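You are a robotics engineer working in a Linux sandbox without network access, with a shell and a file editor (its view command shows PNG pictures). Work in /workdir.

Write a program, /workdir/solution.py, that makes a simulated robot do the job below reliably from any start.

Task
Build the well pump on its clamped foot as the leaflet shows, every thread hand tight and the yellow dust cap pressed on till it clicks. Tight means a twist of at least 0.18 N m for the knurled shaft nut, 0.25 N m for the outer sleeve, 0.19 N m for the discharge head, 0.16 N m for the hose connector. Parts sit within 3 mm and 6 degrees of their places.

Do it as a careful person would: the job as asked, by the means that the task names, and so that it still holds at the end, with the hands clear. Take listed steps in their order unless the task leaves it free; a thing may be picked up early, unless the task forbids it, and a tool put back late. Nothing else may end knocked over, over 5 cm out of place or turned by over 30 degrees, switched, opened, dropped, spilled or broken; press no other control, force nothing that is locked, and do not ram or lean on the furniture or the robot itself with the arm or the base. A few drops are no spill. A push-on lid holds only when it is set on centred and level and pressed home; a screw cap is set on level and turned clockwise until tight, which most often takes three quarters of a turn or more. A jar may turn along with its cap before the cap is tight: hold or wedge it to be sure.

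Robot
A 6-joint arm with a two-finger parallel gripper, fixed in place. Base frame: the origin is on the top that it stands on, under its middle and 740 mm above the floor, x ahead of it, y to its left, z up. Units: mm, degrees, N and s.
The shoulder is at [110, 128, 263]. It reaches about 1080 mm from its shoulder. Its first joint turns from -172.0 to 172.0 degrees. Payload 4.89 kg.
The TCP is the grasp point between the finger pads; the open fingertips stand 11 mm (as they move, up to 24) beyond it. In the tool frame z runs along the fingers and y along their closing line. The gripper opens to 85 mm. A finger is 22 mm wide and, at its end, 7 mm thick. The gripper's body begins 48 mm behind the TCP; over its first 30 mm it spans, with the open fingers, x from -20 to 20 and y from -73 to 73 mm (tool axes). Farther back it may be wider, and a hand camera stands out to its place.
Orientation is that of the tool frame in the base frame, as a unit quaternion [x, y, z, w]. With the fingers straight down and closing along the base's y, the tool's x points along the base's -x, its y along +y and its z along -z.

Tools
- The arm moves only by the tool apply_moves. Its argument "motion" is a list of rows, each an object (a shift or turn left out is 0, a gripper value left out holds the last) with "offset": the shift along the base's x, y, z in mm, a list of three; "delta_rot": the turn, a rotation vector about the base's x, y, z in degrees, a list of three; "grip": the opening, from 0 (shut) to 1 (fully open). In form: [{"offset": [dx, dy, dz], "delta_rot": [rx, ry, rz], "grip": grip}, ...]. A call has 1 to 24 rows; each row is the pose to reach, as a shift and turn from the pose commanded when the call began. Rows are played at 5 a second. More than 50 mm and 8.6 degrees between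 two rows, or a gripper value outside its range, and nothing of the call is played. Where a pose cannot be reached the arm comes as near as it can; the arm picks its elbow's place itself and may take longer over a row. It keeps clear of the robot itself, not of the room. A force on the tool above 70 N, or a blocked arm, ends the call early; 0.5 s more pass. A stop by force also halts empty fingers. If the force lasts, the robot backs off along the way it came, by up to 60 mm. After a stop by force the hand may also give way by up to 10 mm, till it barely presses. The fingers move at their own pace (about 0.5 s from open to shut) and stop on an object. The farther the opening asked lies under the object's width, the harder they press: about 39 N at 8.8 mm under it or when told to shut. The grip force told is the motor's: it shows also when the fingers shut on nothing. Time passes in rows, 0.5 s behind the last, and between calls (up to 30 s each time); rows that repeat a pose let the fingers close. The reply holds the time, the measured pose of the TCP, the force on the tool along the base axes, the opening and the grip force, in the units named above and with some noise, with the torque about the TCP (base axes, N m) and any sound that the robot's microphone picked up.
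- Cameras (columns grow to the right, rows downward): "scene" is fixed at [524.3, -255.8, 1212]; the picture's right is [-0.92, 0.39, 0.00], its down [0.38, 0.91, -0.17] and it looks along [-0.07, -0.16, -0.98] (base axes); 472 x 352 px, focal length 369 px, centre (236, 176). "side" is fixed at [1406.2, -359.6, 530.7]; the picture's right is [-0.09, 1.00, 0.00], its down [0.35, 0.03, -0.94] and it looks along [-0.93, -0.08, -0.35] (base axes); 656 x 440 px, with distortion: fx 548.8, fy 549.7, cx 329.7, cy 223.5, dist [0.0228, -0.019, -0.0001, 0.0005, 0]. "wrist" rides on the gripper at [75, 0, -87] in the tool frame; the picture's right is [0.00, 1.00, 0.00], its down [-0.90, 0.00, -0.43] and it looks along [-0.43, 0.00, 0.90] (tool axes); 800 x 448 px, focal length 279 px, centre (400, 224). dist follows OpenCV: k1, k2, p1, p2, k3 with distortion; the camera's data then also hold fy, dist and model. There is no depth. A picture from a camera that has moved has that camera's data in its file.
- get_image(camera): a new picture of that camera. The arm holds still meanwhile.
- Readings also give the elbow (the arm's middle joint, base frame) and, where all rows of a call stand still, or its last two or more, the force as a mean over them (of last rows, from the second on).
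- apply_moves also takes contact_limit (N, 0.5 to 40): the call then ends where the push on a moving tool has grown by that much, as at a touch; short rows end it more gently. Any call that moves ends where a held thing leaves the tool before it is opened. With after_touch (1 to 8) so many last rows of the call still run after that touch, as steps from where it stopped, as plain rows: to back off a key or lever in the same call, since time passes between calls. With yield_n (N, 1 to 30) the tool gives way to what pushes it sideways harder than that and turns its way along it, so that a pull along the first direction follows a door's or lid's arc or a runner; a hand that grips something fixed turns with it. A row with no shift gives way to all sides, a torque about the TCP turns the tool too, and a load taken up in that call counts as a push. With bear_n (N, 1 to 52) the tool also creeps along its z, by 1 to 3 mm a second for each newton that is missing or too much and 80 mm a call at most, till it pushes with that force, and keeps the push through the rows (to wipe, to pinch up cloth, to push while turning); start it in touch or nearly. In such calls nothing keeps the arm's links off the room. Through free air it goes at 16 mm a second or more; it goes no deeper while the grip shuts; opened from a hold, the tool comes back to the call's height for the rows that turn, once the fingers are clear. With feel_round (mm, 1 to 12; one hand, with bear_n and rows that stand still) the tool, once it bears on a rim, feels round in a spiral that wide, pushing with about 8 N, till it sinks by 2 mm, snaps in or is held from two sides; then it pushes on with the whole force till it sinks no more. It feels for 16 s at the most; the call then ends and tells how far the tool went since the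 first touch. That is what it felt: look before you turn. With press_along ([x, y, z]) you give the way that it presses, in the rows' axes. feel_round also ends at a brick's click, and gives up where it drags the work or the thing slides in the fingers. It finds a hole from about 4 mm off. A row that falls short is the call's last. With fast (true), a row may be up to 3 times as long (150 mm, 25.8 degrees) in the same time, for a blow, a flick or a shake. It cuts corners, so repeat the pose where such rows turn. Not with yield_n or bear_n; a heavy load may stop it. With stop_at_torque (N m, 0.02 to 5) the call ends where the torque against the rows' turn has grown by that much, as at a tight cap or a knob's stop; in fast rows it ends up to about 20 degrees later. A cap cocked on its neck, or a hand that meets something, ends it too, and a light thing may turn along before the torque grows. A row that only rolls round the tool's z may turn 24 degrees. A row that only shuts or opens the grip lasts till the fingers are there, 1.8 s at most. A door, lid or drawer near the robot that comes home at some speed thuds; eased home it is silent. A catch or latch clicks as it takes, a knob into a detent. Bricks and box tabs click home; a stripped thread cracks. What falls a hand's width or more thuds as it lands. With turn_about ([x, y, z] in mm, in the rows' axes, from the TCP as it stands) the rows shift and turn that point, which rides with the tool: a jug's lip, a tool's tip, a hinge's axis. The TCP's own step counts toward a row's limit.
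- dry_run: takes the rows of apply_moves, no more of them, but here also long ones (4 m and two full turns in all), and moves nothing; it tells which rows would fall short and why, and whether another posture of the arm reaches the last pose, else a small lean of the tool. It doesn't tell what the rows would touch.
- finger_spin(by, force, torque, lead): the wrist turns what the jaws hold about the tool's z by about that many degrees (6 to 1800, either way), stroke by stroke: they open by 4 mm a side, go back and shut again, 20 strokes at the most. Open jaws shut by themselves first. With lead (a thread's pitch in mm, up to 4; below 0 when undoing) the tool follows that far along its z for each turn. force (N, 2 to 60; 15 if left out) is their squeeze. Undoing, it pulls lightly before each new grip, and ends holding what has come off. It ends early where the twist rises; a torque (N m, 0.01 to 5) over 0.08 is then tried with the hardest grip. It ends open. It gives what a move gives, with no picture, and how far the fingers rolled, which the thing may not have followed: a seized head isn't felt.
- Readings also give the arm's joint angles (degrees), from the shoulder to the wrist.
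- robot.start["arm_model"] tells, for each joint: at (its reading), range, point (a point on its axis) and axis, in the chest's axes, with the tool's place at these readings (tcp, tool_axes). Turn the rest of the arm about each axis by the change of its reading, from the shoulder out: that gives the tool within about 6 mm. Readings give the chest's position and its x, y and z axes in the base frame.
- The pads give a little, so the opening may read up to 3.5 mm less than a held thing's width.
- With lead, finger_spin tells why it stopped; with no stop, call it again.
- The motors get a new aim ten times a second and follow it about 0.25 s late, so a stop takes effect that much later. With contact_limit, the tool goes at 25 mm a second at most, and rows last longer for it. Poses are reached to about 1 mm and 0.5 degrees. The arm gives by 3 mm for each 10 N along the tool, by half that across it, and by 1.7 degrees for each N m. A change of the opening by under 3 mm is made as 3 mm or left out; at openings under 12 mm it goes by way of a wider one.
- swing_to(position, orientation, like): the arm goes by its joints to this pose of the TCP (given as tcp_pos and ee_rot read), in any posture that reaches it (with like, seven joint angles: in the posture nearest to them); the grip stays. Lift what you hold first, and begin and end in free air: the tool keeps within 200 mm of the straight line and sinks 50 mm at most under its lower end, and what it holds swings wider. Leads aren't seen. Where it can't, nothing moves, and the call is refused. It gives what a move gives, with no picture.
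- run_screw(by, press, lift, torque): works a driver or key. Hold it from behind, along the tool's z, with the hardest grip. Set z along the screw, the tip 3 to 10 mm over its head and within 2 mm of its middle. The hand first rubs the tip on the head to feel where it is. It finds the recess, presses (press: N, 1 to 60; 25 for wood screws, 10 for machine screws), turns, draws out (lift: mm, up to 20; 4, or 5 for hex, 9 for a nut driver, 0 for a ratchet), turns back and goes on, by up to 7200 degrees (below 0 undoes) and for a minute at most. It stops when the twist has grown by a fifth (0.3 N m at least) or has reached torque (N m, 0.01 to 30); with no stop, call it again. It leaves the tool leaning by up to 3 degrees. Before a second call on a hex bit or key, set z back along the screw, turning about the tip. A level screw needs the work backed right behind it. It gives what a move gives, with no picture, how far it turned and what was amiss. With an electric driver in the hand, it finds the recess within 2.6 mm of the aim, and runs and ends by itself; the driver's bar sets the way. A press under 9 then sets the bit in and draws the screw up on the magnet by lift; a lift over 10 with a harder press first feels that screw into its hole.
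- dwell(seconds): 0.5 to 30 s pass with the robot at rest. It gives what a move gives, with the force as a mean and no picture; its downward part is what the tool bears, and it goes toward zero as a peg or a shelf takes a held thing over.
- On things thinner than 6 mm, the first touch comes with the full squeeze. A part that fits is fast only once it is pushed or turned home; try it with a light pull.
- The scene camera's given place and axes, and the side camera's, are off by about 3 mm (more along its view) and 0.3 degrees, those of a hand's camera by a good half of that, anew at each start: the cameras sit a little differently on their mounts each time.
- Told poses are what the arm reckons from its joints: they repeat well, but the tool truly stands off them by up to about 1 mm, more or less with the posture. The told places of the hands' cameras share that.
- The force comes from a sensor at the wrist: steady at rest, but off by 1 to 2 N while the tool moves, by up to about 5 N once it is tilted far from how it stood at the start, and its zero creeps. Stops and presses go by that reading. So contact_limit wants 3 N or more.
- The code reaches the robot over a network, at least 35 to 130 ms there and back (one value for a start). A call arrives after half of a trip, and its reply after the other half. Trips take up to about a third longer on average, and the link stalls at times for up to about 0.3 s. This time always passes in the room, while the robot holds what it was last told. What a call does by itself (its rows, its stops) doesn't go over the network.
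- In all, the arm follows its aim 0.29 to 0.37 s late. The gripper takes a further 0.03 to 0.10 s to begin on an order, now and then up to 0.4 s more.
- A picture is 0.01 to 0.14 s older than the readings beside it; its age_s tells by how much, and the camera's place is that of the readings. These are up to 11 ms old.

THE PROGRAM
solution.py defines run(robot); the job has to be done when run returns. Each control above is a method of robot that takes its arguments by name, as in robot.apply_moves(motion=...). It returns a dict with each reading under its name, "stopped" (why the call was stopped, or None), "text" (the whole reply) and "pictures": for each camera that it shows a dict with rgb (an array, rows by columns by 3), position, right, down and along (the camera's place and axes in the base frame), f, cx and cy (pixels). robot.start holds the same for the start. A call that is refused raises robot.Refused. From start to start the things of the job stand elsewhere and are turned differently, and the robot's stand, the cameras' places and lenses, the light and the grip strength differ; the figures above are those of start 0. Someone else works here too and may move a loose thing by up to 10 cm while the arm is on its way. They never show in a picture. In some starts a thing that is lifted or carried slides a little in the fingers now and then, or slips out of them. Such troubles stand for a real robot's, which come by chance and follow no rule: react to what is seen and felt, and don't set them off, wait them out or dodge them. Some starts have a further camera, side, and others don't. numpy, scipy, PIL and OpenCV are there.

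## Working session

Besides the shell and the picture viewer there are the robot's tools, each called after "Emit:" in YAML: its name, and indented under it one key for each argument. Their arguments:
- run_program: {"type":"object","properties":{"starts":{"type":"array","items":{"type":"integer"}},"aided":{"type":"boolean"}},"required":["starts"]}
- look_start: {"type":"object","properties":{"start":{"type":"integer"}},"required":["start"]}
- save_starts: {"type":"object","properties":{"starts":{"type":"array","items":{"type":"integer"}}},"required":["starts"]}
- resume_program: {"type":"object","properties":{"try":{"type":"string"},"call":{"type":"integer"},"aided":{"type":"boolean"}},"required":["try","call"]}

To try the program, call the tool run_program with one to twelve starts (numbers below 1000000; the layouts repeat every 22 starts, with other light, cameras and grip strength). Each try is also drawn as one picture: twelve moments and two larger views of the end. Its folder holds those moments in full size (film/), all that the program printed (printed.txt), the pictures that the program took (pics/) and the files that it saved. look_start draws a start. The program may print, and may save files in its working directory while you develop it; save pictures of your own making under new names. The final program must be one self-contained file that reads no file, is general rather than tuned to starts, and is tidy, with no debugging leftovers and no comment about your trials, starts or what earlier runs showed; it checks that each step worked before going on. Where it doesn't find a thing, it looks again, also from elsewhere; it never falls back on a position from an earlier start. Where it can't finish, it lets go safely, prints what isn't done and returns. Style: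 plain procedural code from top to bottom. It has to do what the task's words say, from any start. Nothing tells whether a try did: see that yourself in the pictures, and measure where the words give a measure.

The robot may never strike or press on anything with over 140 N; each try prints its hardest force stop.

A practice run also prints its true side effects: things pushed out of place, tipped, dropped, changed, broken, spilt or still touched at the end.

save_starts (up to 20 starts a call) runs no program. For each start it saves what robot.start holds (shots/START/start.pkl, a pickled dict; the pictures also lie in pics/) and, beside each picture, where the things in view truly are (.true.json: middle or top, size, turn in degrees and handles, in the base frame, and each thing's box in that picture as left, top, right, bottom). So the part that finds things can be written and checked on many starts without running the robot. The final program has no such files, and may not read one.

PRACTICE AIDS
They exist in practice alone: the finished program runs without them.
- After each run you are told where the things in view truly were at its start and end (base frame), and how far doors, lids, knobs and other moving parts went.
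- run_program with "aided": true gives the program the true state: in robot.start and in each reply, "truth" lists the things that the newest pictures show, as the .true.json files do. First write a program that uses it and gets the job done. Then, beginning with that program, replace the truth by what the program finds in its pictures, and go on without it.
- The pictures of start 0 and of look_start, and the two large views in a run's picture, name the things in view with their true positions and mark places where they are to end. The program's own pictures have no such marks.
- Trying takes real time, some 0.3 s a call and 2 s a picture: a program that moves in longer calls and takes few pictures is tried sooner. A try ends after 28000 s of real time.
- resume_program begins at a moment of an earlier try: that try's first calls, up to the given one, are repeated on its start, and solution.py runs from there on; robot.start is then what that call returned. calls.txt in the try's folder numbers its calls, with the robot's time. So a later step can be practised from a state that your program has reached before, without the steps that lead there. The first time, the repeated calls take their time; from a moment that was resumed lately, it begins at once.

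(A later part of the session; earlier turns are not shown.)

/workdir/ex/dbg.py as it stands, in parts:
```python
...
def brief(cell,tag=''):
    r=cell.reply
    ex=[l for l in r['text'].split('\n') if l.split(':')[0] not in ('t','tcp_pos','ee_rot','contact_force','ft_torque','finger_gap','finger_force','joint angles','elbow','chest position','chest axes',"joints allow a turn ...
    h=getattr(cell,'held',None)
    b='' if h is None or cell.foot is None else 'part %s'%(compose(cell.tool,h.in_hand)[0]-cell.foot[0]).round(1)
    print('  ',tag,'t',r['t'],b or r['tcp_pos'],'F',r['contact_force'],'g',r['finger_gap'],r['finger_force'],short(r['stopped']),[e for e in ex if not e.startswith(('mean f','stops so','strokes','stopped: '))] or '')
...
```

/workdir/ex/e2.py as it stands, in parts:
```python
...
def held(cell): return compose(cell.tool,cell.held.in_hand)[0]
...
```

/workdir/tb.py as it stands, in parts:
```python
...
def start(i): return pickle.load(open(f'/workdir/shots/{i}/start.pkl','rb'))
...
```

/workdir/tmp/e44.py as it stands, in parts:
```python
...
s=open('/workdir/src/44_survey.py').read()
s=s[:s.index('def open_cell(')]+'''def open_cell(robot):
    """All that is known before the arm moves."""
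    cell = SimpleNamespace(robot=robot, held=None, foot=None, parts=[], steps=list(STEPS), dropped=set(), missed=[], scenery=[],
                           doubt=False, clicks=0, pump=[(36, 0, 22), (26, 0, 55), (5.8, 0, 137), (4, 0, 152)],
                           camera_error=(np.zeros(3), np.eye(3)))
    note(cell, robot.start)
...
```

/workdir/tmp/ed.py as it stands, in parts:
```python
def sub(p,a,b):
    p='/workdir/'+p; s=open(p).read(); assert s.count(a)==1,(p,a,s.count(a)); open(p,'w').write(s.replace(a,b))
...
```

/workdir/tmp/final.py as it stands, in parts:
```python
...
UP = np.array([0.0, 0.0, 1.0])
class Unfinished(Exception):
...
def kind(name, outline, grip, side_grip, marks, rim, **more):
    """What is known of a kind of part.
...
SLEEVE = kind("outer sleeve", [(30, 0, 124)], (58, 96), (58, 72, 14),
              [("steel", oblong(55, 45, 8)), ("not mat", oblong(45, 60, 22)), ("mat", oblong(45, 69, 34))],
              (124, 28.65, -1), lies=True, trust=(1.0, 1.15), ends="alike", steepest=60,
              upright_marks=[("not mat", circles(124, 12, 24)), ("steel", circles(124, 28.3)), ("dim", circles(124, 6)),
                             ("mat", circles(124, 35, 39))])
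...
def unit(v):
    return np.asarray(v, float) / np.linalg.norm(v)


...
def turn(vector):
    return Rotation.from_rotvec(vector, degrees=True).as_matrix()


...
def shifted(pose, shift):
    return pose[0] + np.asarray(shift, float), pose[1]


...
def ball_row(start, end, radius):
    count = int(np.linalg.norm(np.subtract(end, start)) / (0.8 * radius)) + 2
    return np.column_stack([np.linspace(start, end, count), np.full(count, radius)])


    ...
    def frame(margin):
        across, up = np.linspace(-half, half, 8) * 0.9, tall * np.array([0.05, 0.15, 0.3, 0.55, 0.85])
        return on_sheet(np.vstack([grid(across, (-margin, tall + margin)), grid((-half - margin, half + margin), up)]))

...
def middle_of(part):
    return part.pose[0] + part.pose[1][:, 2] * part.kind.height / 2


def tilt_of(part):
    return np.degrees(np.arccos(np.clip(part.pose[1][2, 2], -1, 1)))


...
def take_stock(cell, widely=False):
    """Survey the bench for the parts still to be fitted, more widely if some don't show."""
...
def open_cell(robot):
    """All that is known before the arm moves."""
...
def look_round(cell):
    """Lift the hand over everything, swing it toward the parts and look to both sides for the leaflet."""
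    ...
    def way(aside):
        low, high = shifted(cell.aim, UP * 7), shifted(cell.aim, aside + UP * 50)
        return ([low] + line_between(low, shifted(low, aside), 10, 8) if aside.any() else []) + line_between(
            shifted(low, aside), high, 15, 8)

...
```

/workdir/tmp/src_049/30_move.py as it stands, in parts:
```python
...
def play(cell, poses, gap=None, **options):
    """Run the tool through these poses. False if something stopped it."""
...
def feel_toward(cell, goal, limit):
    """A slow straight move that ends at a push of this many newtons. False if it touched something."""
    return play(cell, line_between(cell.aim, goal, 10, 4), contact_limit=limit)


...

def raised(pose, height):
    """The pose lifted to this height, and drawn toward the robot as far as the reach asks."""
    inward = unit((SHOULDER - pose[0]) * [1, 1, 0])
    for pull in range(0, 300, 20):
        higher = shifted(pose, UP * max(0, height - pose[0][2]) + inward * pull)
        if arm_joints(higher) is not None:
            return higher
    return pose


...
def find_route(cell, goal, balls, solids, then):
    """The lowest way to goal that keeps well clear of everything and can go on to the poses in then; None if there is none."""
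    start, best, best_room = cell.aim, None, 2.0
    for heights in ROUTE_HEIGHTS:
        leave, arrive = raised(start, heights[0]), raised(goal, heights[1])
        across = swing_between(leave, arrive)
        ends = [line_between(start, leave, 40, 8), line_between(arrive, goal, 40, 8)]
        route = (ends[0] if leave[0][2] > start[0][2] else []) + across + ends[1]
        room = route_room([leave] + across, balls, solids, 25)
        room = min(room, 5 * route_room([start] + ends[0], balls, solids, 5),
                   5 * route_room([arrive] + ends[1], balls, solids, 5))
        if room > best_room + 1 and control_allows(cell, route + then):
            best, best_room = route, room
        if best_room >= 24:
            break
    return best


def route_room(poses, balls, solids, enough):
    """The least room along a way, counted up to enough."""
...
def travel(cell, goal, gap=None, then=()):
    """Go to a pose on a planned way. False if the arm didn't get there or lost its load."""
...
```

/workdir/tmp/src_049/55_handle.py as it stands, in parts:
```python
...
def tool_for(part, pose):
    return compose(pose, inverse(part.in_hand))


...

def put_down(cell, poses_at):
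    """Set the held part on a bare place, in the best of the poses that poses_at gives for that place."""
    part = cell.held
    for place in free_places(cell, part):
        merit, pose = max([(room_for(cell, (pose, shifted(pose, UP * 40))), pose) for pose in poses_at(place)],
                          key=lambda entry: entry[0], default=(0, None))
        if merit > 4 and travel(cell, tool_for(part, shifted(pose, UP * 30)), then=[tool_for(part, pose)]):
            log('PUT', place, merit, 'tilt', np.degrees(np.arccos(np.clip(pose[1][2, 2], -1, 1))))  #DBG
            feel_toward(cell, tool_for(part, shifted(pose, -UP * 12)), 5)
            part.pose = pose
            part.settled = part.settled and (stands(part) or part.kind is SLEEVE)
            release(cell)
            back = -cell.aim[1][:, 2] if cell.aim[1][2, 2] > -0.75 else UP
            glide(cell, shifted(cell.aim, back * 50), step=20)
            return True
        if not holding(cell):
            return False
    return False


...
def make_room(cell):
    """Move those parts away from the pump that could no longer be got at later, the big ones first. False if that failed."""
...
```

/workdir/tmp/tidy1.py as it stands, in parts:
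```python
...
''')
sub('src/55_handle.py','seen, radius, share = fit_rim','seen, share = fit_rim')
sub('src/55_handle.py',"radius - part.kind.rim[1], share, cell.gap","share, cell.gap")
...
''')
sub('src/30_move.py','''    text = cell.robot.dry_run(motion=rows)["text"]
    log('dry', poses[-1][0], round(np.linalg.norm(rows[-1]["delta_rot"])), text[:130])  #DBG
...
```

Emit:
run_program:
  starts: [178,179,180,181,182,183,184,185,186,187,188,189]

```text
start 178: the program ran to its end; ended at 1446 s after 626 calls; force stops 0; side effects: none; picture: runs/049_start178/film.png
truly, at the start (base frame, mm): strainer ring middle [277.0, -485.0, 11.0], turned -128.0 degrees; stage impeller middle [416.0, -207.0, 5.0], turned 173.0 degrees; diffuser bowl middle [229.0, -54.0, 10.0], turned 26.0 degrees; stage impeller middle [579.0, -583.0, 5.0], turned 39.0 degrees; diffuser bowl middle [563.0, -477.0, 10.0], turned 130.0 degrees; stage impeller middle [385.0, -576.0, 5.0], turned 6.0 degrees; diffuser bowl middle [485.0, -388.0, 10.0], turned -174.0 degrees; stage impeller middle [575.0, -334.0, 5.0], turned 172.0 degrees; diffuser bowl middle [389.0, -374.0, 10.0], turned -132.0 degrees; bearing spider middle [663.0, -617.0, 6.0], turned 163.0 degrees; shaft bush middle [669.0, -408.0, 9.0], turned -121.0 degrees; valve poppet middle [270.0, -152.0, 17.0], turned -130.0 degrees; knurled shaft nut middle [356.0, -263.0, 5.0], turned 59.0 degrees; outer sleeve middle [231.0, -409.0, 30.0], turned -174.0 degrees; discharge head middle [100.0, -259.0, 18.0], turned -68.0 degrees; hose connector middle [397.0, -133.0, 16.0], turned 135.0 degrees
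truly, at the end (base frame, mm): strainer ring middle [290.0, -290.0, 33.0], turned -172.0 degrees; stage impeller middle [290.0, -290.0, 62.0], turned 137.0 degrees; diffuser bowl middle [290.0, -291.0, 98.0], turned -21.0 degrees; stage impeller middle [290.0, -290.0, 113.0], turned 17.0 degrees; diffuser bowl middle [290.0, -290.0, 115.0], turned 97.0 degrees; stage impeller middle [290.0, -290.0, 96.0], turned -47.0 degrees; diffuser bowl middle [290.0, -291.0, 81.0], turned 171.0 degrees; stage impeller middle [290.0, -290.0, 79.0], turned 134.0 degrees; diffuser bowl middle [290.0, -291.0, 64.0], turned -147.0 degrees; bearing spider middle [289.0, -290.0, 128.0], turned -172.0 degrees; shaft bush middle [290.0, -290.0, 134.0], turned -157.0 degrees; valve poppet middle [290.0, -291.0, 190.0], turned 18.0 degrees; knurled shaft nut middle [290.0, -290.0, 147.0], turned -85.0 degrees; outer sleeve middle [290.0, -290.0, 106.0], turned 60.0 degrees; discharge head middle [290.0, -290.0, 176.0], turned -73.0 degrees; hose connector middle [290.0, -290.0, 208.0], turned 113.0 degrees

start 179: the program ran to its end; ended at 1325 s after 571 calls; force stops 0; side effects: none; picture: runs/049_start179/film.png
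truly, at the start (base frame, mm): strainer ring middle [556.0, -651.0, 11.0], turned 57.0 degrees; stage impeller middle [479.0, -524.0, 5.0], turned 86.0 degrees; diffuser bowl middle [534.0, -447.0, 10.0], turned -149.0 degrees; stage impeller middle [658.0, -642.0, 5.0], turned 24.0 degrees; diffuser bowl middle [279.0, -564.0, 10.0], turned 179.0 degrees; stage impeller middle [393.0, -484.0, 5.0], turned 24.0 degrees; diffuser bowl middle [632.0, -518.0, 10.0], turned -176.0 degrees; stage impeller middle [495.0, -774.0, 5.0], turned -70.0 degrees; diffuser bowl middle [656.0, -800.0, 10.0], turned -162.0 degrees; bearing spider middle [440.0, -361.0, 6.0], turned -71.0 degrees; shaft bush middle [585.0, -569.0, 9.0], turned -117.0 degrees; valve poppet middle [127.0, -344.0, 17.0], turned -20.0 degrees; knurled shaft nut middle [352.0, -394.0, 5.0], turned 55.0 degrees; outer sleeve middle [304.0, -254.0, 30.0], turned 158.0 degrees; discharge head middle [187.0, -392.0, 18.0], turned -48.0 degrees; hose connector middle [216.0, -314.0, 16.0], turned -44.0 degrees
truly, at the end (base frame, mm): strainer ring middle [290.0, -432.0, 33.0], turned 71.0 degrees; stage impeller middle [290.0, -432.0, 79.0], turned 74.0 degrees; diffuser bowl middle [290.0, -432.0, 81.0], turned -165.0 degrees; stage impeller middle [290.0, -432.0, 113.0], turned 74.0 degrees; diffuser bowl middle [290.0, -432.0, 64.0], turned 178.0 degrees; stage impeller middle [290.0, -432.0, 62.0], turned 12.0 degrees; diffuser bowl middle [290.0, -432.0, 98.0], turned -147.0 degrees; stage impeller middle [290.0, -431.0, 96.0], turned -165.0 degrees; diffuser bowl middle [290.0, -432.0, 115.0], turned -43.0 degrees; bearing spider middle [290.0, -432.0, 128.0], turned -88.0 degrees; shaft bush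 middle [291.0, -432.0, 134.0], turned -133.0 degrees; valve poppet middle [290.0, -431.0, 190.0], turned 9.0 degrees; knurled shaft nut middle [290.0, -431.0, 147.0], turned -116.0 degrees; outer sleeve middle [290.0, -431.0, 106.0], turned 109.0 degrees; discharge head middle [290.0, -431.0, 176.0], turned -61.0 degrees; hose connector middle [290.0, -431.0, 208.0], turned 18.0 degrees

start 180: the program ran to its end; ended at 1356 s after 574 calls; force stops 0; side effects: none; picture: runs/049_start180/film.png
truly, at the start (base frame, mm): strainer ring middle [476.0, -574.0, 11.0], turned 93.0 degrees; stage impeller middle [488.0, -337.0, 5.0], turned -158.0 degrees; diffuser bowl middle [508.0, -757.0, 10.0], turned 52.0 degrees; stage impeller middle [396.0, -462.0, 5.0], turned 105.0 degrees; diffuser bowl middle [204.0, -524.0, 10.0], turned 101.0 degrees; stage impeller middle [407.0, -901.0, 5.0], turned 47.0 degrees; diffuser bowl middle [313.0, -727.0, 10.0], turned -94.0 degrees; stage impeller middle [331.0, -848.0, 5.0], turned -157.0 degrees; diffuser bowl middle [302.0, -547.0, 10.0], turned -43.0 degrees; bearing spider middle [170.0, -737.0, 6.0], turned -71.0 degrees; shaft bush middle [157.0, -836.0, 9.0], turned -58.0 degrees; valve poppet middle [368.0, -290.0, 16.0], turned 140.0 degrees; knurled shaft nut middle [414.0, -383.0, 5.0], turned -66.0 degrees; outer sleeve middle [192.0, -270.0, 29.0], turned -1.0 degrees; discharge head middle [111.0, -366.0, 17.0], turned -55.0 degrees; hose connector middle [357.0, -152.0, 16.0], turned -170.0 degrees
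truly, at the end (base frame, mm): strainer ring middle [300.0, -410.0, 33.0], turned 78.0 degrees; stage impeller middle [300.0, -410.0, 79.0], turned 148.0 degrees; diffuser bowl middle [300.0, -410.0, 115.0], turned 112.0 degrees; stage impeller middle [300.0, -410.0, 62.0], turned 92.0 degrees; diffuser bowl middle [299.0, -410.0, 81.0], turned 116.0 degrees; stage impeller middle [300.0, -410.0, 113.0], turned 148.0 degrees; diffuser bowl middle [300.0, -410.0, 98.0], turned -94.0 degrees; stage impeller middle [300.0, -410.0, 96.0], turned -89.0 degrees; diffuser bowl middle [300.0, -410.0, 64.0], turned -43.0 degrees; bearing spider middle [300.0, -410.0, 128.0], turned -56.0 degrees; shaft bush middle [300.0, -410.0, 133.0], turned -104.0 degrees; valve poppet middle [301.0, -410.0, 190.0], turned 80.0 degrees; knurled shaft nut middle [300.0, -410.0, 147.0], turned -137.0 degrees; outer sleeve middle [300.0, -410.0, 106.0], turned 119.0 degrees; discharge head middle [300.0, -410.0, 176.0], turned -19.0 degrees; hose connector middle [300.0, -410.0, 207.0], turned 2.0 degrees

start 181: the program ran to its end; ended at 1443 s after 612 calls; force stops 0; side effects: none; picture: runs/049_start181/film.png
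truly, at the start (base frame, mm): strainer ring middle [439.0, -273.0, 11.0], turned -93.0 degrees; stage impeller middle [549.0, -198.0, 5.0], turned 34.0 degrees; diffuser bowl middle [636.0, -135.0, 10.0], turned -58.0 degrees; stage impeller middle [928.0, -89.0, 5.0], turned 168.0 degrees; diffuser bowl middle [759.0, -304.0, 10.0], turned -164.0 degrees; stage impeller middle [629.0, -294.0, 5.0], turned -171.0 degrees; diffuser bowl middle [617.0, 24.0, 10.0], turned 119.0 degrees; stage impeller middle [879.0, 11.0, 5.0], turned -19.0 degrees; diffuser bowl middle [756.0, 26.0, 10.0], turned -19.0 degrees; bearing spider middle [793.0, -150.0, 6.0], turned 108.0 degrees; shaft bush middle [750.0, -229.0, 9.0], turned 52.0 degrees; valve poppet middle [347.0, -110.0, 17.0], turned -1.0 degrees; knurled shaft nut middle [459.0, 32.0, 5.0], turned -71.0 degrees; outer sleeve middle [315.0, -240.0, 30.0], turned 75.0 degrees; discharge head middle [182.0, -248.0, 18.0], turned 162.0 degrees; hose connector middle [582.0, -51.0, 16.0], turned -4.0 degrees
truly, at the end (base frame, mm): strainer ring middle [460.0, -150.0, 33.0], turned -62.0 degrees; stage impeller middle [460.0, -150.0, 62.0], turned 2.0 degrees; diffuser bowl middle [460.0, -151.0, 64.0], turned -72.0 degrees; stage impeller middle [460.0, -150.0, 113.0], turned -177.0 degrees; diffuser bowl middle [460.0, -150.0, 98.0], turned -164.0 degrees; stage impeller middle [460.0, -150.0, 79.0], turned -180.0 degrees; diffuser bowl middle [460.0, -151.0, 81.0], turned 61.0 degrees; stage impeller middle [460.0, -150.0, 96.0], turned 3.0 degrees; diffuser bowl middle [460.0, -150.0, 115.0], turned -48.0 degrees; bearing spider middle [460.0, -150.0, 128.0], turned 92.0 degrees; shaft bush middle [460.0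, -150.0, 134.0], turned 35.0 degrees; valve poppet middle [460.0, -149.0, 190.0], turned 0.0 degrees; knurled shaft nut middle [460.0, -150.0, 147.0], turned -104.0 degrees; outer sleeve middle [460.0, -150.0, 106.0], turned 87.0 degrees; discharge head middle [460.0, -150.0, 176.0], turned -153.0 degrees; hose connector middle [460.0, -150.0, 208.0], turned 31.0 degrees

start 182: the program ran to its end; ended at 1400 s after 593 calls; force stops 0; side effects: none; picture: runs/049_start182/film.png
truly, at the start (base frame, mm): strainer ring middle [559.0, -211.0, 11.0], turned 44.0 degrees; stage impeller middle [571.0, -28.0, 5.0], turned -128.0 degrees; diffuser bowl middle [705.0, 43.0, 10.0], turned 92.0 degrees; stage impeller middle [855.0, 42.0, 5.0], turned -126.0 degrees; diffuser bowl middle [794.0, -240.0, 10.0], turned 107.0 degrees; stage impeller middle [918.0, -49.0, 5.0], turned 143.0 degrees; diffuser bowl middle [653.0, -189.0, 10.0], turned 170.0 degrees; stage impeller middle [780.0, -16.0, 5.0], turned -123.0 degrees; diffuser bowl middle [761.0, -98.0, 10.0], turned -160.0 degrees; bearing spider middle [897.0, -127.0, 6.0], turned 112.0 degrees; shaft bush middle [693.0, -43.0, 9.0], turned -7.0 degrees; valve poppet middle [383.0, -339.0, 17.0], turned 74.0 degrees; knurled shaft nut middle [361.0, -171.0, 5.0], turned 102.0 degrees; outer sleeve middle [459.0, -41.0, 30.0], turned 176.0 degrees; discharge head middle [293.0, -53.0, 18.0], turned 91.0 degrees; hose connector middle [474.0, -240.0, 16.0], turned 139.0 degrees
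truly, at the end (base frame, mm): strainer ring middle [461.0, -150.0, 33.0], turned 45.0 degrees; stage impeller middle [460.0, -150.0, 62.0], turned -119.0 degrees; diffuser bowl middle [460.0, -150.0, 98.0], turned 62.0 degrees; stage impeller middle [460.0, -150.0, 96.0], turned -179.0 degrees; diffuser bowl middle [460.0, -150.0, 115.0], turned 93.0 degrees; stage impeller middle [460.0, -150.0, 113.0], turned -179.0 degrees; diffuser bowl middle [460.0, -150.0, 64.0], turned 156.0 degrees; stage impeller middle [460.0, -150.0, 79.0], turned -179.0 degrees; diffuser bowl middle [460.0, -150.0, 81.0], turned -174.0 degrees; bearing spider middle [460.0, -150.0, 128.0], turned 142.0 degrees; shaft bush middle [460.0, -150.0, 134.0], turned -22.0 degrees; valve poppet middle [460.0, -151.0, 190.0], turned -93.0 degrees; knurled shaft nut middle [460.0, -150.0, 147.0], turned 65.0 degrees; outer sleeve middle [460.0, -150.0, 106.0], turned 138.0 degrees; discharge head middle [460.0, -150.0, 176.0], turned 103.0 degrees; hose connector middle [460.0, -150.0, 208.0], turned 46.0 degrees

start 183: the program ran to its end; ended at 1610 s after 724 calls; force stops 0; side effects: none; picture: runs/049_start183/film.png
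truly, at the start (base frame, mm): strainer ring middle [391.0, -609.0, 11.0], turned 87.0 degrees; stage impeller middle [382.0, -478.0, 5.0], turned 2.0 degrees; diffuser bowl middle [491.0, -356.0, 10.0], turned -11.0 degrees; stage impeller middle [503.0, -579.0, 5.0], turned 74.0 degrees; diffuser bowl middle [267.0, -502.0, 10.0], turned -140.0 degrees; stage impeller middle [253.0, -899.0, 5.0], turned 177.0 degrees; diffuser bowl middle [176.0, -472.0, 10.0], turned 60.0 degrees; stage impeller middle [228.0, -790.0, 5.0], turned 36.0 degrees; diffuser bowl middle [376.0, -720.0, 10.0], turned 92.0 degrees; bearing spider middle [217.0, -589.0, 6.0], turned -173.0 degrees; shaft bush middle [262.0, -668.0, 9.0], turned -122.0 degrees; valve poppet middle [418.0, -350.0, 16.0], turned 24.0 degrees; knurled shaft nut middle [320.0, -292.0, 5.0], turned 129.0 degrees; outer sleeve middle [189.0, -317.0, 29.0], turned -151.0 degrees; discharge head middle [177.0, -138.0, 17.0], turned 73.0 degrees; hose connector middle [425.0, -56.0, 16.0], turned 160.0 degrees
truly, at the end (base frame, mm): strainer ring middle [300.0, -410.0, 33.0], turned 88.0 degrees; stage impeller middle [300.0, -410.0, 62.0], turned -30.0 degrees; diffuser bowl middle [300.0, -409.0, 98.0], turned -42.0 degrees; stage impeller middle [300.0, -410.0, 79.0], turned 30.0 degrees; diffuser bowl middle [300.0, -410.0, 64.0], turned -125.0 degrees; stage impeller middle [300.0, -410.0, 113.0], turned -90.0 degrees; diffuser bowl middle [300.0, -410.0, 81.0], turned 75.0 degrees; stage impeller middle [300.0, -409.0, 96.0], turned 33.0 degrees; diffuser bowl middle [300.0, -409.0, 115.0], turned 101.0 degrees; bearing spider middle [301.0, -409.0, 128.0], turned -158.0 degrees; shaft bush middle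 [300.0, -410.0, 134.0], turned -123.0 degrees; valve poppet middle [300.0, -409.0, 190.0], turned 114.0 degrees; knurled shaft nut middle [300.0, -410.0, 147.0], turned 95.0 degrees; outer sleeve middle [300.0, -410.0, 106.0], turned 112.0 degrees; discharge head middle [300.0, -410.0, 176.0], turned -9.0 degrees; hose connector middle [300.0, -410.0, 208.0], turned -56.0 degrees

start 184: the program ran to its end; ended at 1604 s after 698 calls; force stops 0; side effects: none; picture: runs/049_start184/film.png
truly, at the start (base frame, mm): strainer ring middle [413.0, -353.0, 11.0], turned -44.0 degrees; stage impeller middle [338.0, -105.0, 5.0], turned -32.0 degrees; diffuser bowl middle [511.0, -216.0, 10.0], turned -21.0 degrees; stage impeller middle [646.0, -558.0, 5.0], turned 103.0 degrees; diffuser bowl middle [755.0, -578.0, 10.0], turned 87.0 degrees; stage impeller middle [532.0, -118.0, 5.0], turned 72.0 degrees; diffuser bowl middle [675.0, -382.0, 10.0], turned 12.0 degrees; stage impeller middle [735.0, -305.0, 5.0], turned 165.0 degrees; diffuser bowl middle [783.0, -365.0, 10.0], turned -50.0 degrees; bearing spider middle [653.0, -227.0, 6.0], turned 167.0 degrees; shaft bush middle [539.0, -409.0, 9.0], turned -125.0 degrees; valve poppet middle [451.0, -74.0, 17.0], turned 125.0 degrees; knurled shaft nut middle [545.0, -38.0, 5.0], turned -113.0 degrees; outer sleeve middle [292.0, 183.0, 30.0], turned 71.0 degrees; discharge head middle [405.0, 9.0, 18.0], turned -143.0 degrees; hose connector middle [303.0, -230.0, 16.0], turned -41.0 degrees
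truly, at the end (base frame, mm): strainer ring middle [431.0, -149.0, 33.0], turned -28.0 degrees; stage impeller middle [431.0, -149.0, 62.0], turned 16.0 degrees; diffuser bowl middle [432.0, -149.0, 64.0], turned -24.0 degrees; stage impeller middle [432.0, -148.0, 113.0], turned 134.0 degrees; diffuser bowl middle [432.0, -149.0, 115.0], turned 177.0 degrees; stage impeller middle [431.0, -149.0, 79.0], turned 13.0 degrees; diffuser bowl middle [432.0, -149.0, 81.0], turned 12.0 degrees; stage impeller middle [431.0, -148.0, 96.0], turned 130.0 degrees; diffuser bowl middle [432.0, -149.0, 98.0], turned -35.0 degrees; bearing spider middle [432.0, -149.0, 128.0], turned 152.0 degrees; shaft bush middle [432.0, -148.0, 134.0], turned -110.0 degrees; valve poppet middle [431.0, -147.0, 190.0], turned -99.0 degrees; knurled shaft nut middle [431.0, -148.0, 147.0], turned -175.0 degrees; outer sleeve middle [431.0, -148.0, 106.0], turned 162.0 degrees; discharge head middle [431.0, -148.0, 176.0], turned -156.0 degrees; hose connector middle [431.0, -148.0, 208.0], turned -12.0 degrees

start 185: the program ran to its end; ended at 1251 s after 533 calls; force stops 0; side effects: none; picture: runs/049_start185/film.png
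truly, at the start (base frame, mm): strainer ring middle [393.0, 41.0, 11.0], turned -103.0 degrees; stage impeller middle [566.0, -330.0, 5.0], turned 85.0 degrees; diffuser bowl middle [695.0, -92.0, 10.0], turned -65.0 degrees; stage impeller middle [860.0, -17.0, 5.0], turned 100.0 degrees; diffuser bowl middle [719.0, -295.0, 10.0], turned -48.0 degrees; stage impeller middle [569.0, -114.0, 5.0], turned 111.0 degrees; diffuser bowl middle [546.0, 17.0, 10.0], turned 142.0 degrees; stage impeller middle [694.0, -211.0, 5.0], turned 132.0 degrees; diffuser bowl middle [581.0, -220.0, 10.0], turned -78.0 degrees; bearing spider middle [407.0, -285.0, 6.0], turned -90.0 degrees; shaft bush middle [799.0, -40.0, 9.0], turned -35.0 degrees; valve poppet middle [234.0, -183.0, 17.0], turned -35.0 degrees; knurled shaft nut middle [237.0, -258.0, 5.0], turned 78.0 degrees; outer sleeve middle [235.0, -24.0, 30.0], turned 44.0 degrees; discharge head middle [389.0, -72.0, 18.0], turned 18.0 degrees; hose connector middle [344.0, -232.0, 16.0], turned 76.0 degrees
truly, at the end (base frame, mm): strainer ring middle [460.0, -150.0, 33.0], turned -117.0 degrees; stage impeller middle [460.0, -150.0, 79.0], turned 0.0 degrees; diffuser bowl middle [460.0, -150.0, 98.0], turned -79.0 degrees; stage impeller middle [460.0, -150.0, 113.0], turned 61.0 degrees; diffuser bowl middle [460.0, -151.0, 115.0], turned -63.0 degrees; stage impeller middle [460.0, -150.0, 62.0], turned 121.0 degrees; diffuser bowl middle [461.0, -150.0, 81.0], turned 113.0 degrees; stage impeller middle [460.0, -150.0, 96.0], turned 122.0 degrees; diffuser bowl middle [460.0, -151.0, 64.0], turned -78.0 degrees; bearing spider middle [460.0, -151.0, 128.0], turned -74.0 degrees; shaft bush middle [460.0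, -150.0, 134.0], turned -64.0 degrees; valve poppet middle [459.0, -150.0, 190.0], turned 1.0 degrees; knurled shaft nut middle [460.0, -150.0, 147.0], turned 73.0 degrees; outer sleeve middle [460.0, -150.0, 106.0], turned 135.0 degrees; discharge head middle [460.0, -150.0, 176.0], turned 54.0 degrees; hose connector middle [460.0, -150.0, 208.0], turned 45.0 degrees

start 186: the program ran to its end; ended at 1449 s after 611 calls; force stops 0; side effects: none; picture: runs/049_start186/film.png
truly, at the start (base frame, mm): strainer ring middle [300.0, -240.0, 11.0], turned 35.0 degrees; stage impeller middle [691.0, -217.0, 5.0], turned -23.0 degrees; diffuser bowl middle [398.0, -267.0, 10.0], turned -51.0 degrees; stage impeller middle [631.0, -448.0, 5.0], turned 8.0 degrees; diffuser bowl middle [578.0, -297.0, 10.0], turned 64.0 degrees; stage impeller middle [611.0, -45.0, 5.0], turned -116.0 degrees; diffuser bowl middle [752.0, -369.0, 10.0], turned -55.0 degrees; stage impeller middle [633.0, -552.0, 5.0], turned -12.0 degrees; diffuser bowl middle [857.0, -304.0, 10.0], turned -1.0 degrees; bearing spider middle [777.0, -469.0, 6.0], turned 37.0 degrees; shaft bush middle [564.0, -378.0, 9.0], turned -86.0 degrees; valve poppet middle [453.0, -10.0, 17.0], turned -177.0 degrees; knurled shaft nut middle [513.0, -209.0, 5.0], turned 51.0 degrees; outer sleeve middle [282.0, 134.0, 30.0], turned 179.0 degrees; discharge head middle [502.0, 69.0, 18.0], turned 77.0 degrees; hose connector middle [557.0, -175.0, 16.0], turned 150.0 degrees
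truly, at the end (base frame, mm): strainer ring middle [431.0, -149.0, 33.0], turned 60.0 degrees; stage impeller middle [432.0, -149.0, 79.0], turned -45.0 degrees; diffuser bowl middle [431.0, -149.0, 64.0], turned -37.0 degrees; stage impeller middle [432.0, -148.0, 96.0], turned 13.0 degrees; diffuser bowl middle [432.0, -148.0, 81.0], turned 62.0 degrees; stage impeller middle [432.0, -149.0, 62.0], turned -165.0 degrees; diffuser bowl middle [432.0, -148.0, 98.0], turned -55.0 degrees; stage impeller middle [432.0, -149.0, 113.0], turned 17.0 degrees; diffuser bowl middle [432.0, -148.0, 115.0], turned 40.0 degrees; bearing spider middle [431.0, -148.0, 128.0], turned 90.0 degrees; shaft bush middle [432.0, -148.0, 134.0], turned -80.0 degrees; valve poppet middle [431.0, -149.0, 190.0], turned -32.0 degrees; knurled shaft nut middle [431.0, -148.0, 147.0], turned -6.0 degrees; outer sleeve middle [431.0, -148.0, 106.0], turned -103.0 degrees; discharge head middle [431.0, -148.0, 176.0], turned 51.0 degrees; hose connector middle [431.0, -148.0, 208.0], turned -11.0 degrees

start 187: the program ran to its end; ended at 1372 s after 612 calls; force stops 0; side effects: none; picture: runs/049_start187/film.png
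truly, at the start (base frame, mm): strainer ring middle [229.0, -752.0, 11.0], turned -74.0 degrees; stage impeller middle [418.0, -860.0, 5.0], turned -87.0 degrees; diffuser bowl middle [420.0, -936.0, 10.0], turned -63.0 degrees; stage impeller middle [198.0, -357.0, 5.0], turned 100.0 degrees; diffuser bowl middle [156.0, -616.0, 10.0], turned -157.0 degrees; stage impeller middle [382.0, -793.0, 5.0], turned -97.0 degrees; diffuser bowl middle [298.0, -589.0, 10.0], turned -16.0 degrees; stage impeller middle [382.0, -611.0, 5.0], turned 118.0 degrees; diffuser bowl middle [227.0, -903.0, 10.0], turned 40.0 degrees; bearing spider middle [387.0, -502.0, 6.0], turned 45.0 degrees; shaft bush middle [382.0, -731.0, 9.0], turned 58.0 degrees; valve poppet middle [393.0, -84.0, 16.0], turned -3.0 degrees; knurled shaft nut middle [266.0, -321.0, 5.0], turned -98.0 degrees; outer sleeve middle [363.0, -315.0, 29.0], turned -47.0 degrees; discharge head middle [203.0, -172.0, 17.0], turned 107.0 degrees; hose connector middle [424.0, -162.0, 16.0], turned 135.0 degrees
truly, at the end (base frame, mm): strainer ring middle [300.0, -409.0, 33.0], turned -59.0 degrees; stage impeller middle [300.0, -410.0, 113.0], turned 150.0 degrees; diffuser bowl middle [300.0, -410.0, 115.0], turned 87.0 degrees; stage impeller middle [300.0, -410.0, 62.0], turned 150.0 degrees; diffuser bowl middle [300.0, -410.0, 81.0], turned -143.0 degrees; stage impeller middle [300.0, -410.0, 96.0], turned -29.0 degrees; diffuser bowl middle [300.0, -410.0, 64.0], turned -15.0 degrees; stage impeller middle [300.0, -410.0, 79.0], turned 90.0 degrees; diffuser bowl middle [300.0, -410.0, 98.0], turned -51.0 degrees; bearing spider middle [300.0, -410.0, 128.0], turned 45.0 degrees; shaft bush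 middle [301.0, -410.0, 133.0], turned 58.0 degrees; valve poppet middle [301.0, -409.0, 190.0], turned -34.0 degrees; outer sleeve middle [300.0, -410.0, 106.0], turned 43.0 degrees; discharge head middle [300.0, -410.0, 176.0], turned 56.0 degrees; hose connector middle [300.0, -410.0, 207.0], turned -58.0 degrees; dust cap middle [300.0, -410.0, 223.0], turned -161.0 degrees

start 188: the program ran to its end; ended at 1663 s after 689 calls; force stops 3, the hardest at 72 N; side effects: none; picture: runs/049_start188/film.png
truly, at the start (base frame, mm): strainer ring middle [120.0, -292.0, 11.0], turned -65.0 degrees; stage impeller middle [30.0, -464.0, 5.0], turned 179.0 degrees; diffuser bowl middle [202.0, -463.0, 10.0], turned -75.0 degrees; stage impeller middle [212.0, -709.0, 5.0], turned -65.0 degrees; diffuser bowl middle [186.0, -784.0, 10.0], turned 177.0 degrees; stage impeller middle [-51.0, -684.0, 5.0], turned -71.0 degrees; diffuser bowl middle [174.0, -577.0, 10.0], turned -83.0 degrees; stage impeller middle [-2.0, -857.0, 5.0], turned -46.0 degrees; diffuser bowl middle [304.0, -694.0, 10.0], turned -83.0 degrees; bearing spider middle [18.0, -737.0, 6.0], turned 173.0 degrees; shaft bush middle [123.0, -710.0, 9.0], turned 97.0 degrees; valve poppet middle [291.0, -207.0, 17.0], turned 134.0 degrees; knurled shaft nut middle [136.0, -486.0, 5.0], turned 158.0 degrees; outer sleeve middle [-69.0, -364.0, 30.0], turned -168.0 degrees; discharge head middle [273.0, -334.0, 18.0], turned -154.0 degrees; hose connector middle [3.0, -541.0, 16.0], turned -167.0 degrees
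truly, at the end (base frame, mm): strainer ring middle [100.0, -410.0, 33.0], turned -9.0 degrees; stage impeller middle [100.0, -410.0, 62.0], turned 84.0 degrees; diffuser bowl middle [100.0, -410.0, 64.0], turned -139.0 degrees; stage impeller middle [100.0, -410.0, 96.0], turned -95.0 degrees; diffuser bowl middle [99.0, -411.0, 115.0], turned 151.0 degrees; stage impeller middle [100.0, -410.0, 79.0], turned -34.0 degrees; diffuser bowl middle [100.0, -410.0, 81.0], turned -103.0 degrees; stage impeller middle [100.0, -410.0, 113.0], turned -93.0 degrees; diffuser bowl middle [100.0, -411.0, 98.0], turned -105.0 degrees; bearing spider middle [100.0, -410.0, 128.0], turned 159.0 degrees; shaft bush middle [100.0, -410.0, 134.0], turned 85.0 degrees; valve poppet middle [99.0, -410.0, 190.0], turned 101.0 degrees; knurled shaft nut middle [100.0, -410.0, 147.0], turned 111.0 degrees; outer sleeve middle [100.0, -410.0, 106.0], turned 47.0 degrees; discharge head middle [100.0, -410.0, 176.0], turned -163.0 degrees; hose connector middle [100.0, -410.0, 208.0], turned -44.0 degrees

start 189: the program ran to its end; ended at 1318 s after 593 calls; force stops 0; side effects: none; picture: runs/049_start189/film.png
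truly, at the start (base frame, mm): strainer ring middle [341.0, -721.0, 11.0], turned 124.0 degrees; stage impeller middle [188.0, -682.0, 5.0], turned -89.0 degrees; diffuser bowl middle [461.0, -458.0, 10.0], turned 143.0 degrees; stage impeller middle [378.0, -332.0, 5.0], turned -54.0 degrees; diffuser bowl middle [248.0, -280.0, 10.0], turned 115.0 degrees; stage impeller middle [481.0, -653.0, 5.0], turned 117.0 degrees; diffuser bowl middle [320.0, -817.0, 10.0], turned -72.0 degrees; stage impeller middle [493.0, -807.0, 5.0], turned -112.0 degrees; diffuser bowl middle [243.0, -613.0, 10.0], turned 7.0 degrees; bearing spider middle [375.0, -519.0, 6.0], turned 119.0 degrees; shaft bush middle [470.0, -528.0, 9.0], turned -44.0 degrees; valve poppet middle [342.0, -87.0, 16.0], turned 151.0 degrees; knurled shaft nut middle [149.0, -354.0, 5.0], turned -39.0 degrees; outer sleeve middle [466.0, -324.0, 29.0], turned 78.0 degrees; discharge head middle [465.0, -212.0, 17.0], turned -55.0 degrees; hose connector middle [230.0, -496.0, 16.0], turned -26.0 degrees
truly, at the end (base frame, mm): strainer ring middle [299.0, -409.0, 33.0], turned 124.0 degrees; stage impeller middle [299.0, -410.0, 79.0], turned -92.0 degrees; diffuser bowl middle [299.0, -409.0, 81.0], turned -159.0 degrees; stage impeller middle [299.0, -410.0, 62.0], turned 30.0 degrees; diffuser bowl middle [299.0, -410.0, 64.0], turned 130.0 degrees; stage impeller middle [299.0, -410.0, 96.0], turned 89.0 degrees; diffuser bowl middle [299.0, -410.0, 115.0], turned -13.0 degrees; stage impeller middle [299.0, -409.0, 113.0], turned -31.0 degrees; diffuser bowl middle [299.0, -410.0, 98.0], turned 20.0 degrees; bearing spider middle [299.0, -409.0, 128.0], turned 85.0 degrees; shaft bush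 middle [299.0, -409.0, 134.0], turned -63.0 degrees; valve poppet middle [298.0, -410.0, 190.0], turned 121.0 degrees; knurled shaft nut middle [299.0, -409.0, 147.0], turned -15.0 degrees; outer sleeve middle [299.0, -409.0, 106.0], turned 60.0 degrees; discharge head middle [299.0, -409.0, 176.0], turned -81.0 degrees; hose connector middle [299.0, -409.0, 207.0], turned -9.0 degrees
```

```bash
cd /workdir && ./mkfinal >/dev/null; ./sm 049; ./pr 049_start188 160 | grep -B7 -A7 "passed its limit" | head -60
```

```text
049_start178: retries 1 lost connector  early  | The pump is built.
049_start179: retries 0 lost  early  | The pump is built.
049_start180: retries 0 lost  early  | The pump is built.
049_start181: retries 2 lost ring head  early  | The pump is built.
049_start182: retries 0 lost  early  | The pump is built.
049_start183: retries 4 lost impeller  early  | The pump is built.
049_start184: retries 3 lost ring bowl  early  | The pump is built.
049_start185: retries 1 lost  early sleeve  | The pump is built.
049_start186: retries 2 lost sleeve  early  | The pump is built.
049_start187: retries 0 lost  early  | The pump is built.
049_start188: retries 2 lost head  early sleeve connector impeller cap  | The pump is built.
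049_start189: retries 1 lost  early  | The pump is built.
17 hea 1.00/-1 bus 1.00/-1 spi 0.97/-1 bow 0.95/-1 rin 0.95/-1 bow 0.94/-1 bow 0.94/-1 imp 0.94/-1 imp 0.93/-1 bow 0.93/-1 imp 0.92/-1 nut 0.90/-1 pop 0.89/-1 c
EARLY outer sleeve [ -56.92 -366.37   29.5 ]
band [ -68.64 -367.31  192.16] 0.2
PICK [ -21.27 -357.1    33.62] -167.84 40.0 -17.66
dry [ -21.27 -357.1    33.62] 135 every row is in reach
dry [ -21.27 -357.1    33.62] 135 every row is in reach
  picking outer sleeve [  -8.03 -354.25   29.5 ]
    t 120.6 part [106.1 -67.6  91.5] F [-0.5, 1.0, -0.9] g 58.1 40.8 the force on the tool passed its limit at 70 N (the readings are from after the stop) 
    t 130.5 part [186.2 -66.2  91.4] F [1.4, 2.7, -1.5] g 58.1 40.6 the force on the tool passed its limit at 70 N (the readings are from after the stop) 
    t 134.5 part [ 164.  -118.3   87.7] F [1.0, 1.6, -1.8] g 58.5 40.6 the force on the tool passed its limit at 72 N (the readings are from after the stop) 
no route [ 282.16 -536.51   72.82] [ 259.76 -345.66   64.44]
PUT [ 196.18 -377.18    0.  ] 18.44 tilt 89.84
   L5 t 158.9 part [147.3  63.6  51.4] F [3.4, 3.4, -2.6] g 59.6 39.4 TOUCH 
EARLY hose connector [   3.7 -540.9   16. ]
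PICK [   2.31 -538.99   28.03] 283.54 -40.0 -4.11
dry [   2.31 -538.99   28.03] 63 every row is in reach
  picking hose connector [   7.67 -561.27   16.  ]
```

```bash
cd /workdir && awk '$2>108 && $2<162' runs/049_start188/calls.txt | cut -c1-50 | tr '\n' ';'; ls runs/049_start188/film | tr '\n' ' '; cat > solution.py <<'E'
def run(robot):
    print(robot.start['text'])
    for c in ('wrist','scene','side'):
        try: robot.get_image(camera=c)
        except robot.Refused: pass
E
```

```text
58 108.6 s apply_moves;59 111.4 s apply_moves;60 118.8 s apply_moves;61 120.6 s apply_moves;62 130.5 s apply_moves;63 134.5 s apply_moves;64 142.9 s apply_moves;65 148.2 s apply_moves;66 150.6 s apply_moves;67 153.8 s apply_moves;68 157.8 s apply_moves;69 158.9 s apply_moves;70 160.2 s apply_moves;71 161.8 s apply_moves;00_0s.png 01_35s.png 02_103s.png 03_159s.png 04_229s.png 05_328s.png 06_504s.png 07_697s.png 08_945s.png 09_1123s.png 10_1406s.png 11_1663s.png 
```

Emit:
resume_program:
  try: "049_start188"
  call: 62

```text
start 188: the program ran to its end; ended at 131 s after 3 calls; force stops 2, the hardest at 70 N; side effects: wp sleeve is still touched; picture: runs/050_start188/film.png
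truly, at the start (base frame, mm): strainer ring middle [120.0, -292.0, 11.0], turned -65.0 degrees; stage impeller middle [30.0, -464.0, 5.0], turned 179.0 degrees; diffuser bowl middle [202.0, -463.0, 10.0], turned -75.0 degrees; stage impeller middle [212.0, -709.0, 5.0], turned -65.0 degrees; diffuser bowl middle [186.0, -784.0, 10.0], turned 177.0 degrees; stage impeller middle [-51.0, -684.0, 5.0], turned -71.0 degrees; diffuser bowl middle [174.0, -577.0, 10.0], turned -83.0 degrees; stage impeller middle [-2.0, -857.0, 5.0], turned -46.0 degrees; diffuser bowl middle [304.0, -694.0, 10.0], turned -83.0 degrees; bearing spider middle [18.0, -737.0, 6.0], turned 173.0 degrees; shaft bush middle [123.0, -710.0, 9.0], turned 97.0 degrees; valve poppet middle [291.0, -207.0, 17.0], turned 134.0 degrees; knurled shaft nut middle [136.0, -486.0, 5.0], turned 158.0 degrees; outer sleeve middle [-69.0, -364.0, 30.0], turned -168.0 degrees; discharge head middle [273.0, -334.0, 18.0], turned -154.0 degrees; hose connector middle [3.0, -541.0, 16.0], turned -167.0 degrees
truly, at the end (base frame, mm): strainer ring middle [120.0, -292.0, 11.0], turned -65.0 degrees; stage impeller middle [30.0, -464.0, 5.0], turned 179.0 degrees; diffuser bowl middle [202.0, -463.0, 10.0], turned -75.0 degrees; stage impeller middle [212.0, -709.0, 5.0], turned -65.0 degrees; diffuser bowl middle [186.0, -784.0, 10.0], turned 177.0 degrees; stage impeller middle [-51.0, -684.0, 5.0], turned -71.0 degrees; diffuser bowl middle [174.0, -577.0, 10.0], turned -83.0 degrees; stage impeller middle [-2.0, -857.0, 5.0], turned -46.0 degrees; diffuser bowl middle [304.0, -694.0, 10.0], turned -83.0 degrees; bearing spider middle [18.0, -737.0, 6.0], turned 173.0 degrees; shaft bush middle [123.0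, -710.0, 9.0], turned 97.0 degrees; valve poppet middle [291.0, -207.0, 17.0], turned 134.0 degrees; knurled shaft nut middle [136.0, -486.0, 5.0], turned 158.0 degrees; outer sleeve middle [277.0, -507.0, 67.0], turned -98.0 degrees; discharge head middle [273.0, -334.0, 18.0], turned -154.0 degrees; hose connector middle [3.0, -541.0, 16.0], turned -167.0 degrees
t: 130.5
tcp_pos: [282.2, -489.8, 96.1]
ee_rot: [0.746, 0.572, -0.274, 0.205]
contact_force: [1.4, 2.7, -1.5]
ft_torque: [-0.25, 0.13, -0.08]
finger_gap: 58.1
finger_force: 40.9
joint angles: [-70.3, 35.6, 0.0, 132.8, 202.8, 111.8, 27.8]
elbow: [150.0, -229.8, 609.1]
joints allow a turn about the tool's z of: [140.0, -200.0]
chest position: [0.1, 0.0, 263.0]
chest axes: [[1.0, 0.0, 0.0], [0.0, 1.0, 0.0], [0.0, 0.0, 1.0]]
stops so far: 2, the hardest at 70 N
stopped in row 14: the force on the tool passed its limit at 70 N (the readings are from after the stop); the commanded pose is now the measured one
```

```bash
cd /workdir && ./mkfinal >/dev/null; python3 - <<'E'
import cv2,glob,numpy as np
P=sorted(glob.glob('runs/050_start188/pics/*.png'))[-3:]; print(P)
ims=[cv2.imread(p) for p in P]; ims=[cv2.resize(i,(640,int(i.shape[0]*640/i.shape[1]))) for i in ims]
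h=max(i.shape[0] for i in ims); ims=[np.pad(i,((0,h-i.shape[0]),(0,0),(0,0))) for i in ims]
ims=[i for i,p in zip(ims,P) if 'scene' not in p] if any('side' in p for p in P) else ims[-2:]
cv2.imwrite('tmp/v.png',np.hstack(ims))
E
```

```text
['runs/050_start188/pics/080_wrist.png', 'runs/050_start188/pics/081_scene.png', 'runs/050_start188/pics/082_side.png']
```

View /workdir/tmp/v.png

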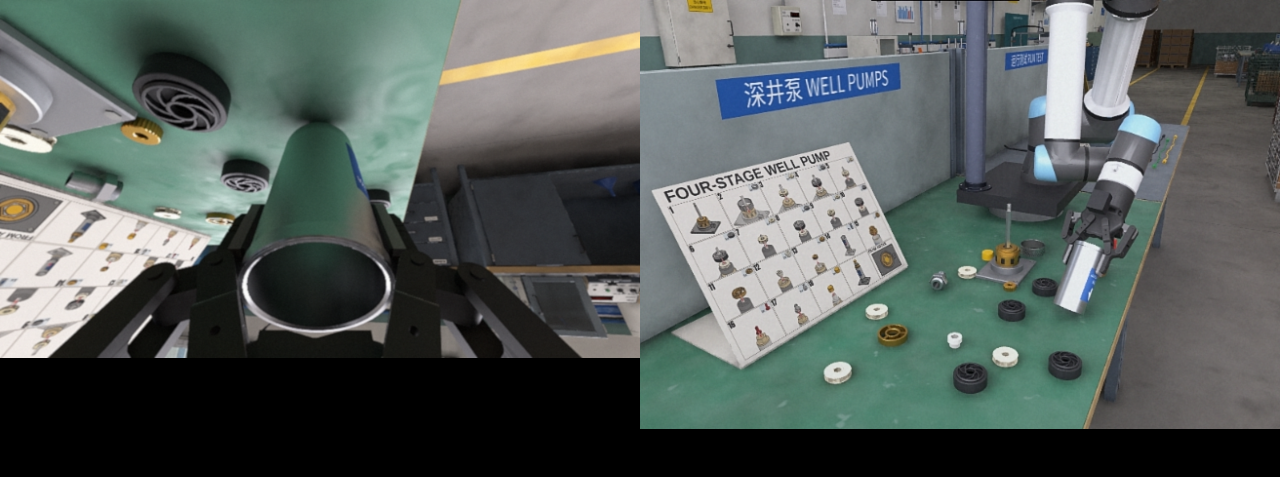

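```bash
cd /workdir && cat > tmp/offc.py <<'E'
import glob,re,numpy as np
num=lambda s:np.array(s.split(),float)
for f in sorted(glob.glob('runs/0[34]*/printed.txt')):
    if f<'runs/038' or '045' in f: continue
    L=open(f).read().split('\n')
    for i,l in enumerate(L):
        if l.startswith('  picking outer sleeve'):
            p=num(re.search(r'\[(.*?)\]',l).group(1))
            if p[2]<20: continue
            k=next(x for x in L[i::-1] if x.startswith('PICK')); q=num(re.search(r'\[(.*?)\]',k).group(1)); yaw,lean,sc=map(float,k.split(']')[1].split())
            d=np.linalg.norm((q-p)[:2])
            if abs(d-62)>22:
                nxt=[x for x in L[i+1:i+9]]
                t=next((x for x in nxt if 'contact_limit\': 5' in x),'')
                print(f.split('/')[1],'along %.0f lean %.0f'%(d,lean),'stops',sum('passed its' in x for x in nxt),'lost',sum('left the tool' in x for x in nxt),re.findall(r'part \[.*?\]',t),[x[-11:] for x in nxt if x.startswith('PUT')][:1])
E
python3 tmp/offc.py; grep -l "passed its limit" runs/0{38,39,41,43,44,46,49}_*/printed.txt
```

```text
041_start133 along 93 lean -10 stops 0 lost 0 ['part [ -29.6 -116.4   29.3]'] [' tilt 90.05']
041_start138 along 92 lean 0 stops 0 lost 0 ['part [270.1 147.7  29.6]'] [' tilt 90.23']
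043_start149 along 92 lean 0 stops 0 lost 0 [] []
043_start166 along 14 lean 40 stops 0 lost 0 ['part [180.9 -72.1  62.4]'] [' tilt 89.78']
044_start155 along 93 lean -10 stops 0 lost 0 ['part [-44.5 -92.   29.9]'] ['2 tilt 90.1']
046_start171 along 92 lean 0 stops 0 lost 0 ['part [-214.4 -304.8   29.9]'] [' tilt 90.16']
049_start182 along 92 lean 0 stops 0 lost 0 ['part [264.2 149.3  29.6]'] [' tilt 90.01']
049_start188 along 14 lean 40 stops 3 lost 0 ['part [147.3  63.6  51.4]'] [' tilt 89.84']
runs/041_start134/printed.txt
runs/043_start147/printed.txt
runs/046_start174/printed.txt
runs/049_start188/printed.txt
```

```bash
cd /workdir && cat > tmp/e1.py <<'E'
import sys; sys.path.insert(0,'/workdir/tmp')
from ed import *
sub('src/30_move.py','''def raised(pose, height):''','''def overhang_of(held):
    """From the fingers to the far end of a sleeve gripped so near its other end that it may swing down; else zero."""
    if held is None or held.kind is not SLEEVE or abs(held.pose[1][2, 2]) > 0.5:
        return np.zeros(3)
    axis = held.in_hand[1][:, 2]
    off_middle = held.in_hand[0] @ axis + SLEEVE.height / 2
    return axis * (off_middle + np.sign(off_middle) * SLEEVE.height / 2) * (abs(off_middle) > 38)


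def hanging_balls(cell):
    """The places that the held part may swing down to, in the tool frame."""
    out = overhang_of(cell.held)
    down = -cell.aim[1][2] * np.linalg.norm(out)
    return [ball_row((0, 0, 0), end, 30) for end in (down, (out + down) / np.sqrt(2)) if out.any()]


def raised(pose, height):''')
sub('src/30_move.py','''        room = route_room([leave] + across, balls, solids, 25)''','''        room = route_room([leave] + across, np.vstack([balls] + hanging_balls(cell)), solids, 25)''')
sub('src/55_handle.py','''        if merit > 4 and travel(cell, tool_for(part, shifted(pose, UP * 30)), then=[tool_for(part, pose)]):
''','''        way = way_down(part, pose) if merit > 4 else None
        if way and travel(cell, shifted(way[0], UP * 30), then=way):
''')
sub('src/55_handle.py','''            feel_toward(cell, tool_for(part, shifted(pose, -UP * 12)), 5)
''','''            play(cell, way[:-1], contact_limit=15)
            feel_toward(cell, shifted(way[-1], -UP * 12), 5)
''')
sub('src/55_handle.py','''def put_down(cell, poses_at):''','''def way_down(part, pose):
    """The tool's last poses as it sets a part down. One that may hang is laid flat on an arc about its far end."""
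    tool = tool_for(part, pose)
    out, radius = tool[1] @ overhang_of(part), part.kind.outline[0][0]
    if not out.any():
        return [tool]
    corner = out - UP * radius
    return [shifted(tool, corner - turn(unit(np.cross(UP, out)) * angle) @ corner) for angle in range(75, -1, -5)]


def put_down(cell, poses_at):''')
E
python3 tmp/e1.py
cat > ex/room.py <<'E'
def run(robot):
    cell=open_cell(robot); look_round(cell); take_stock(cell)
    global release
    old=release
    def release(cell):
        brief(cell,'release'); p=cell.held; log(overhang_of(p))
        for c in ('side','wrist'):
            try: robot.get_image(camera=c)
            except robot.Refused: pass
        old(cell)
    log(make_room(cell)); take_stock(cell)
    for p in cell.parts:
        if p.kind is SLEEVE: log(middle_of(p),tilt_of(p))
    print(' '*3000)
E
./mk < ex/room.py
```

```text
(no output)
```

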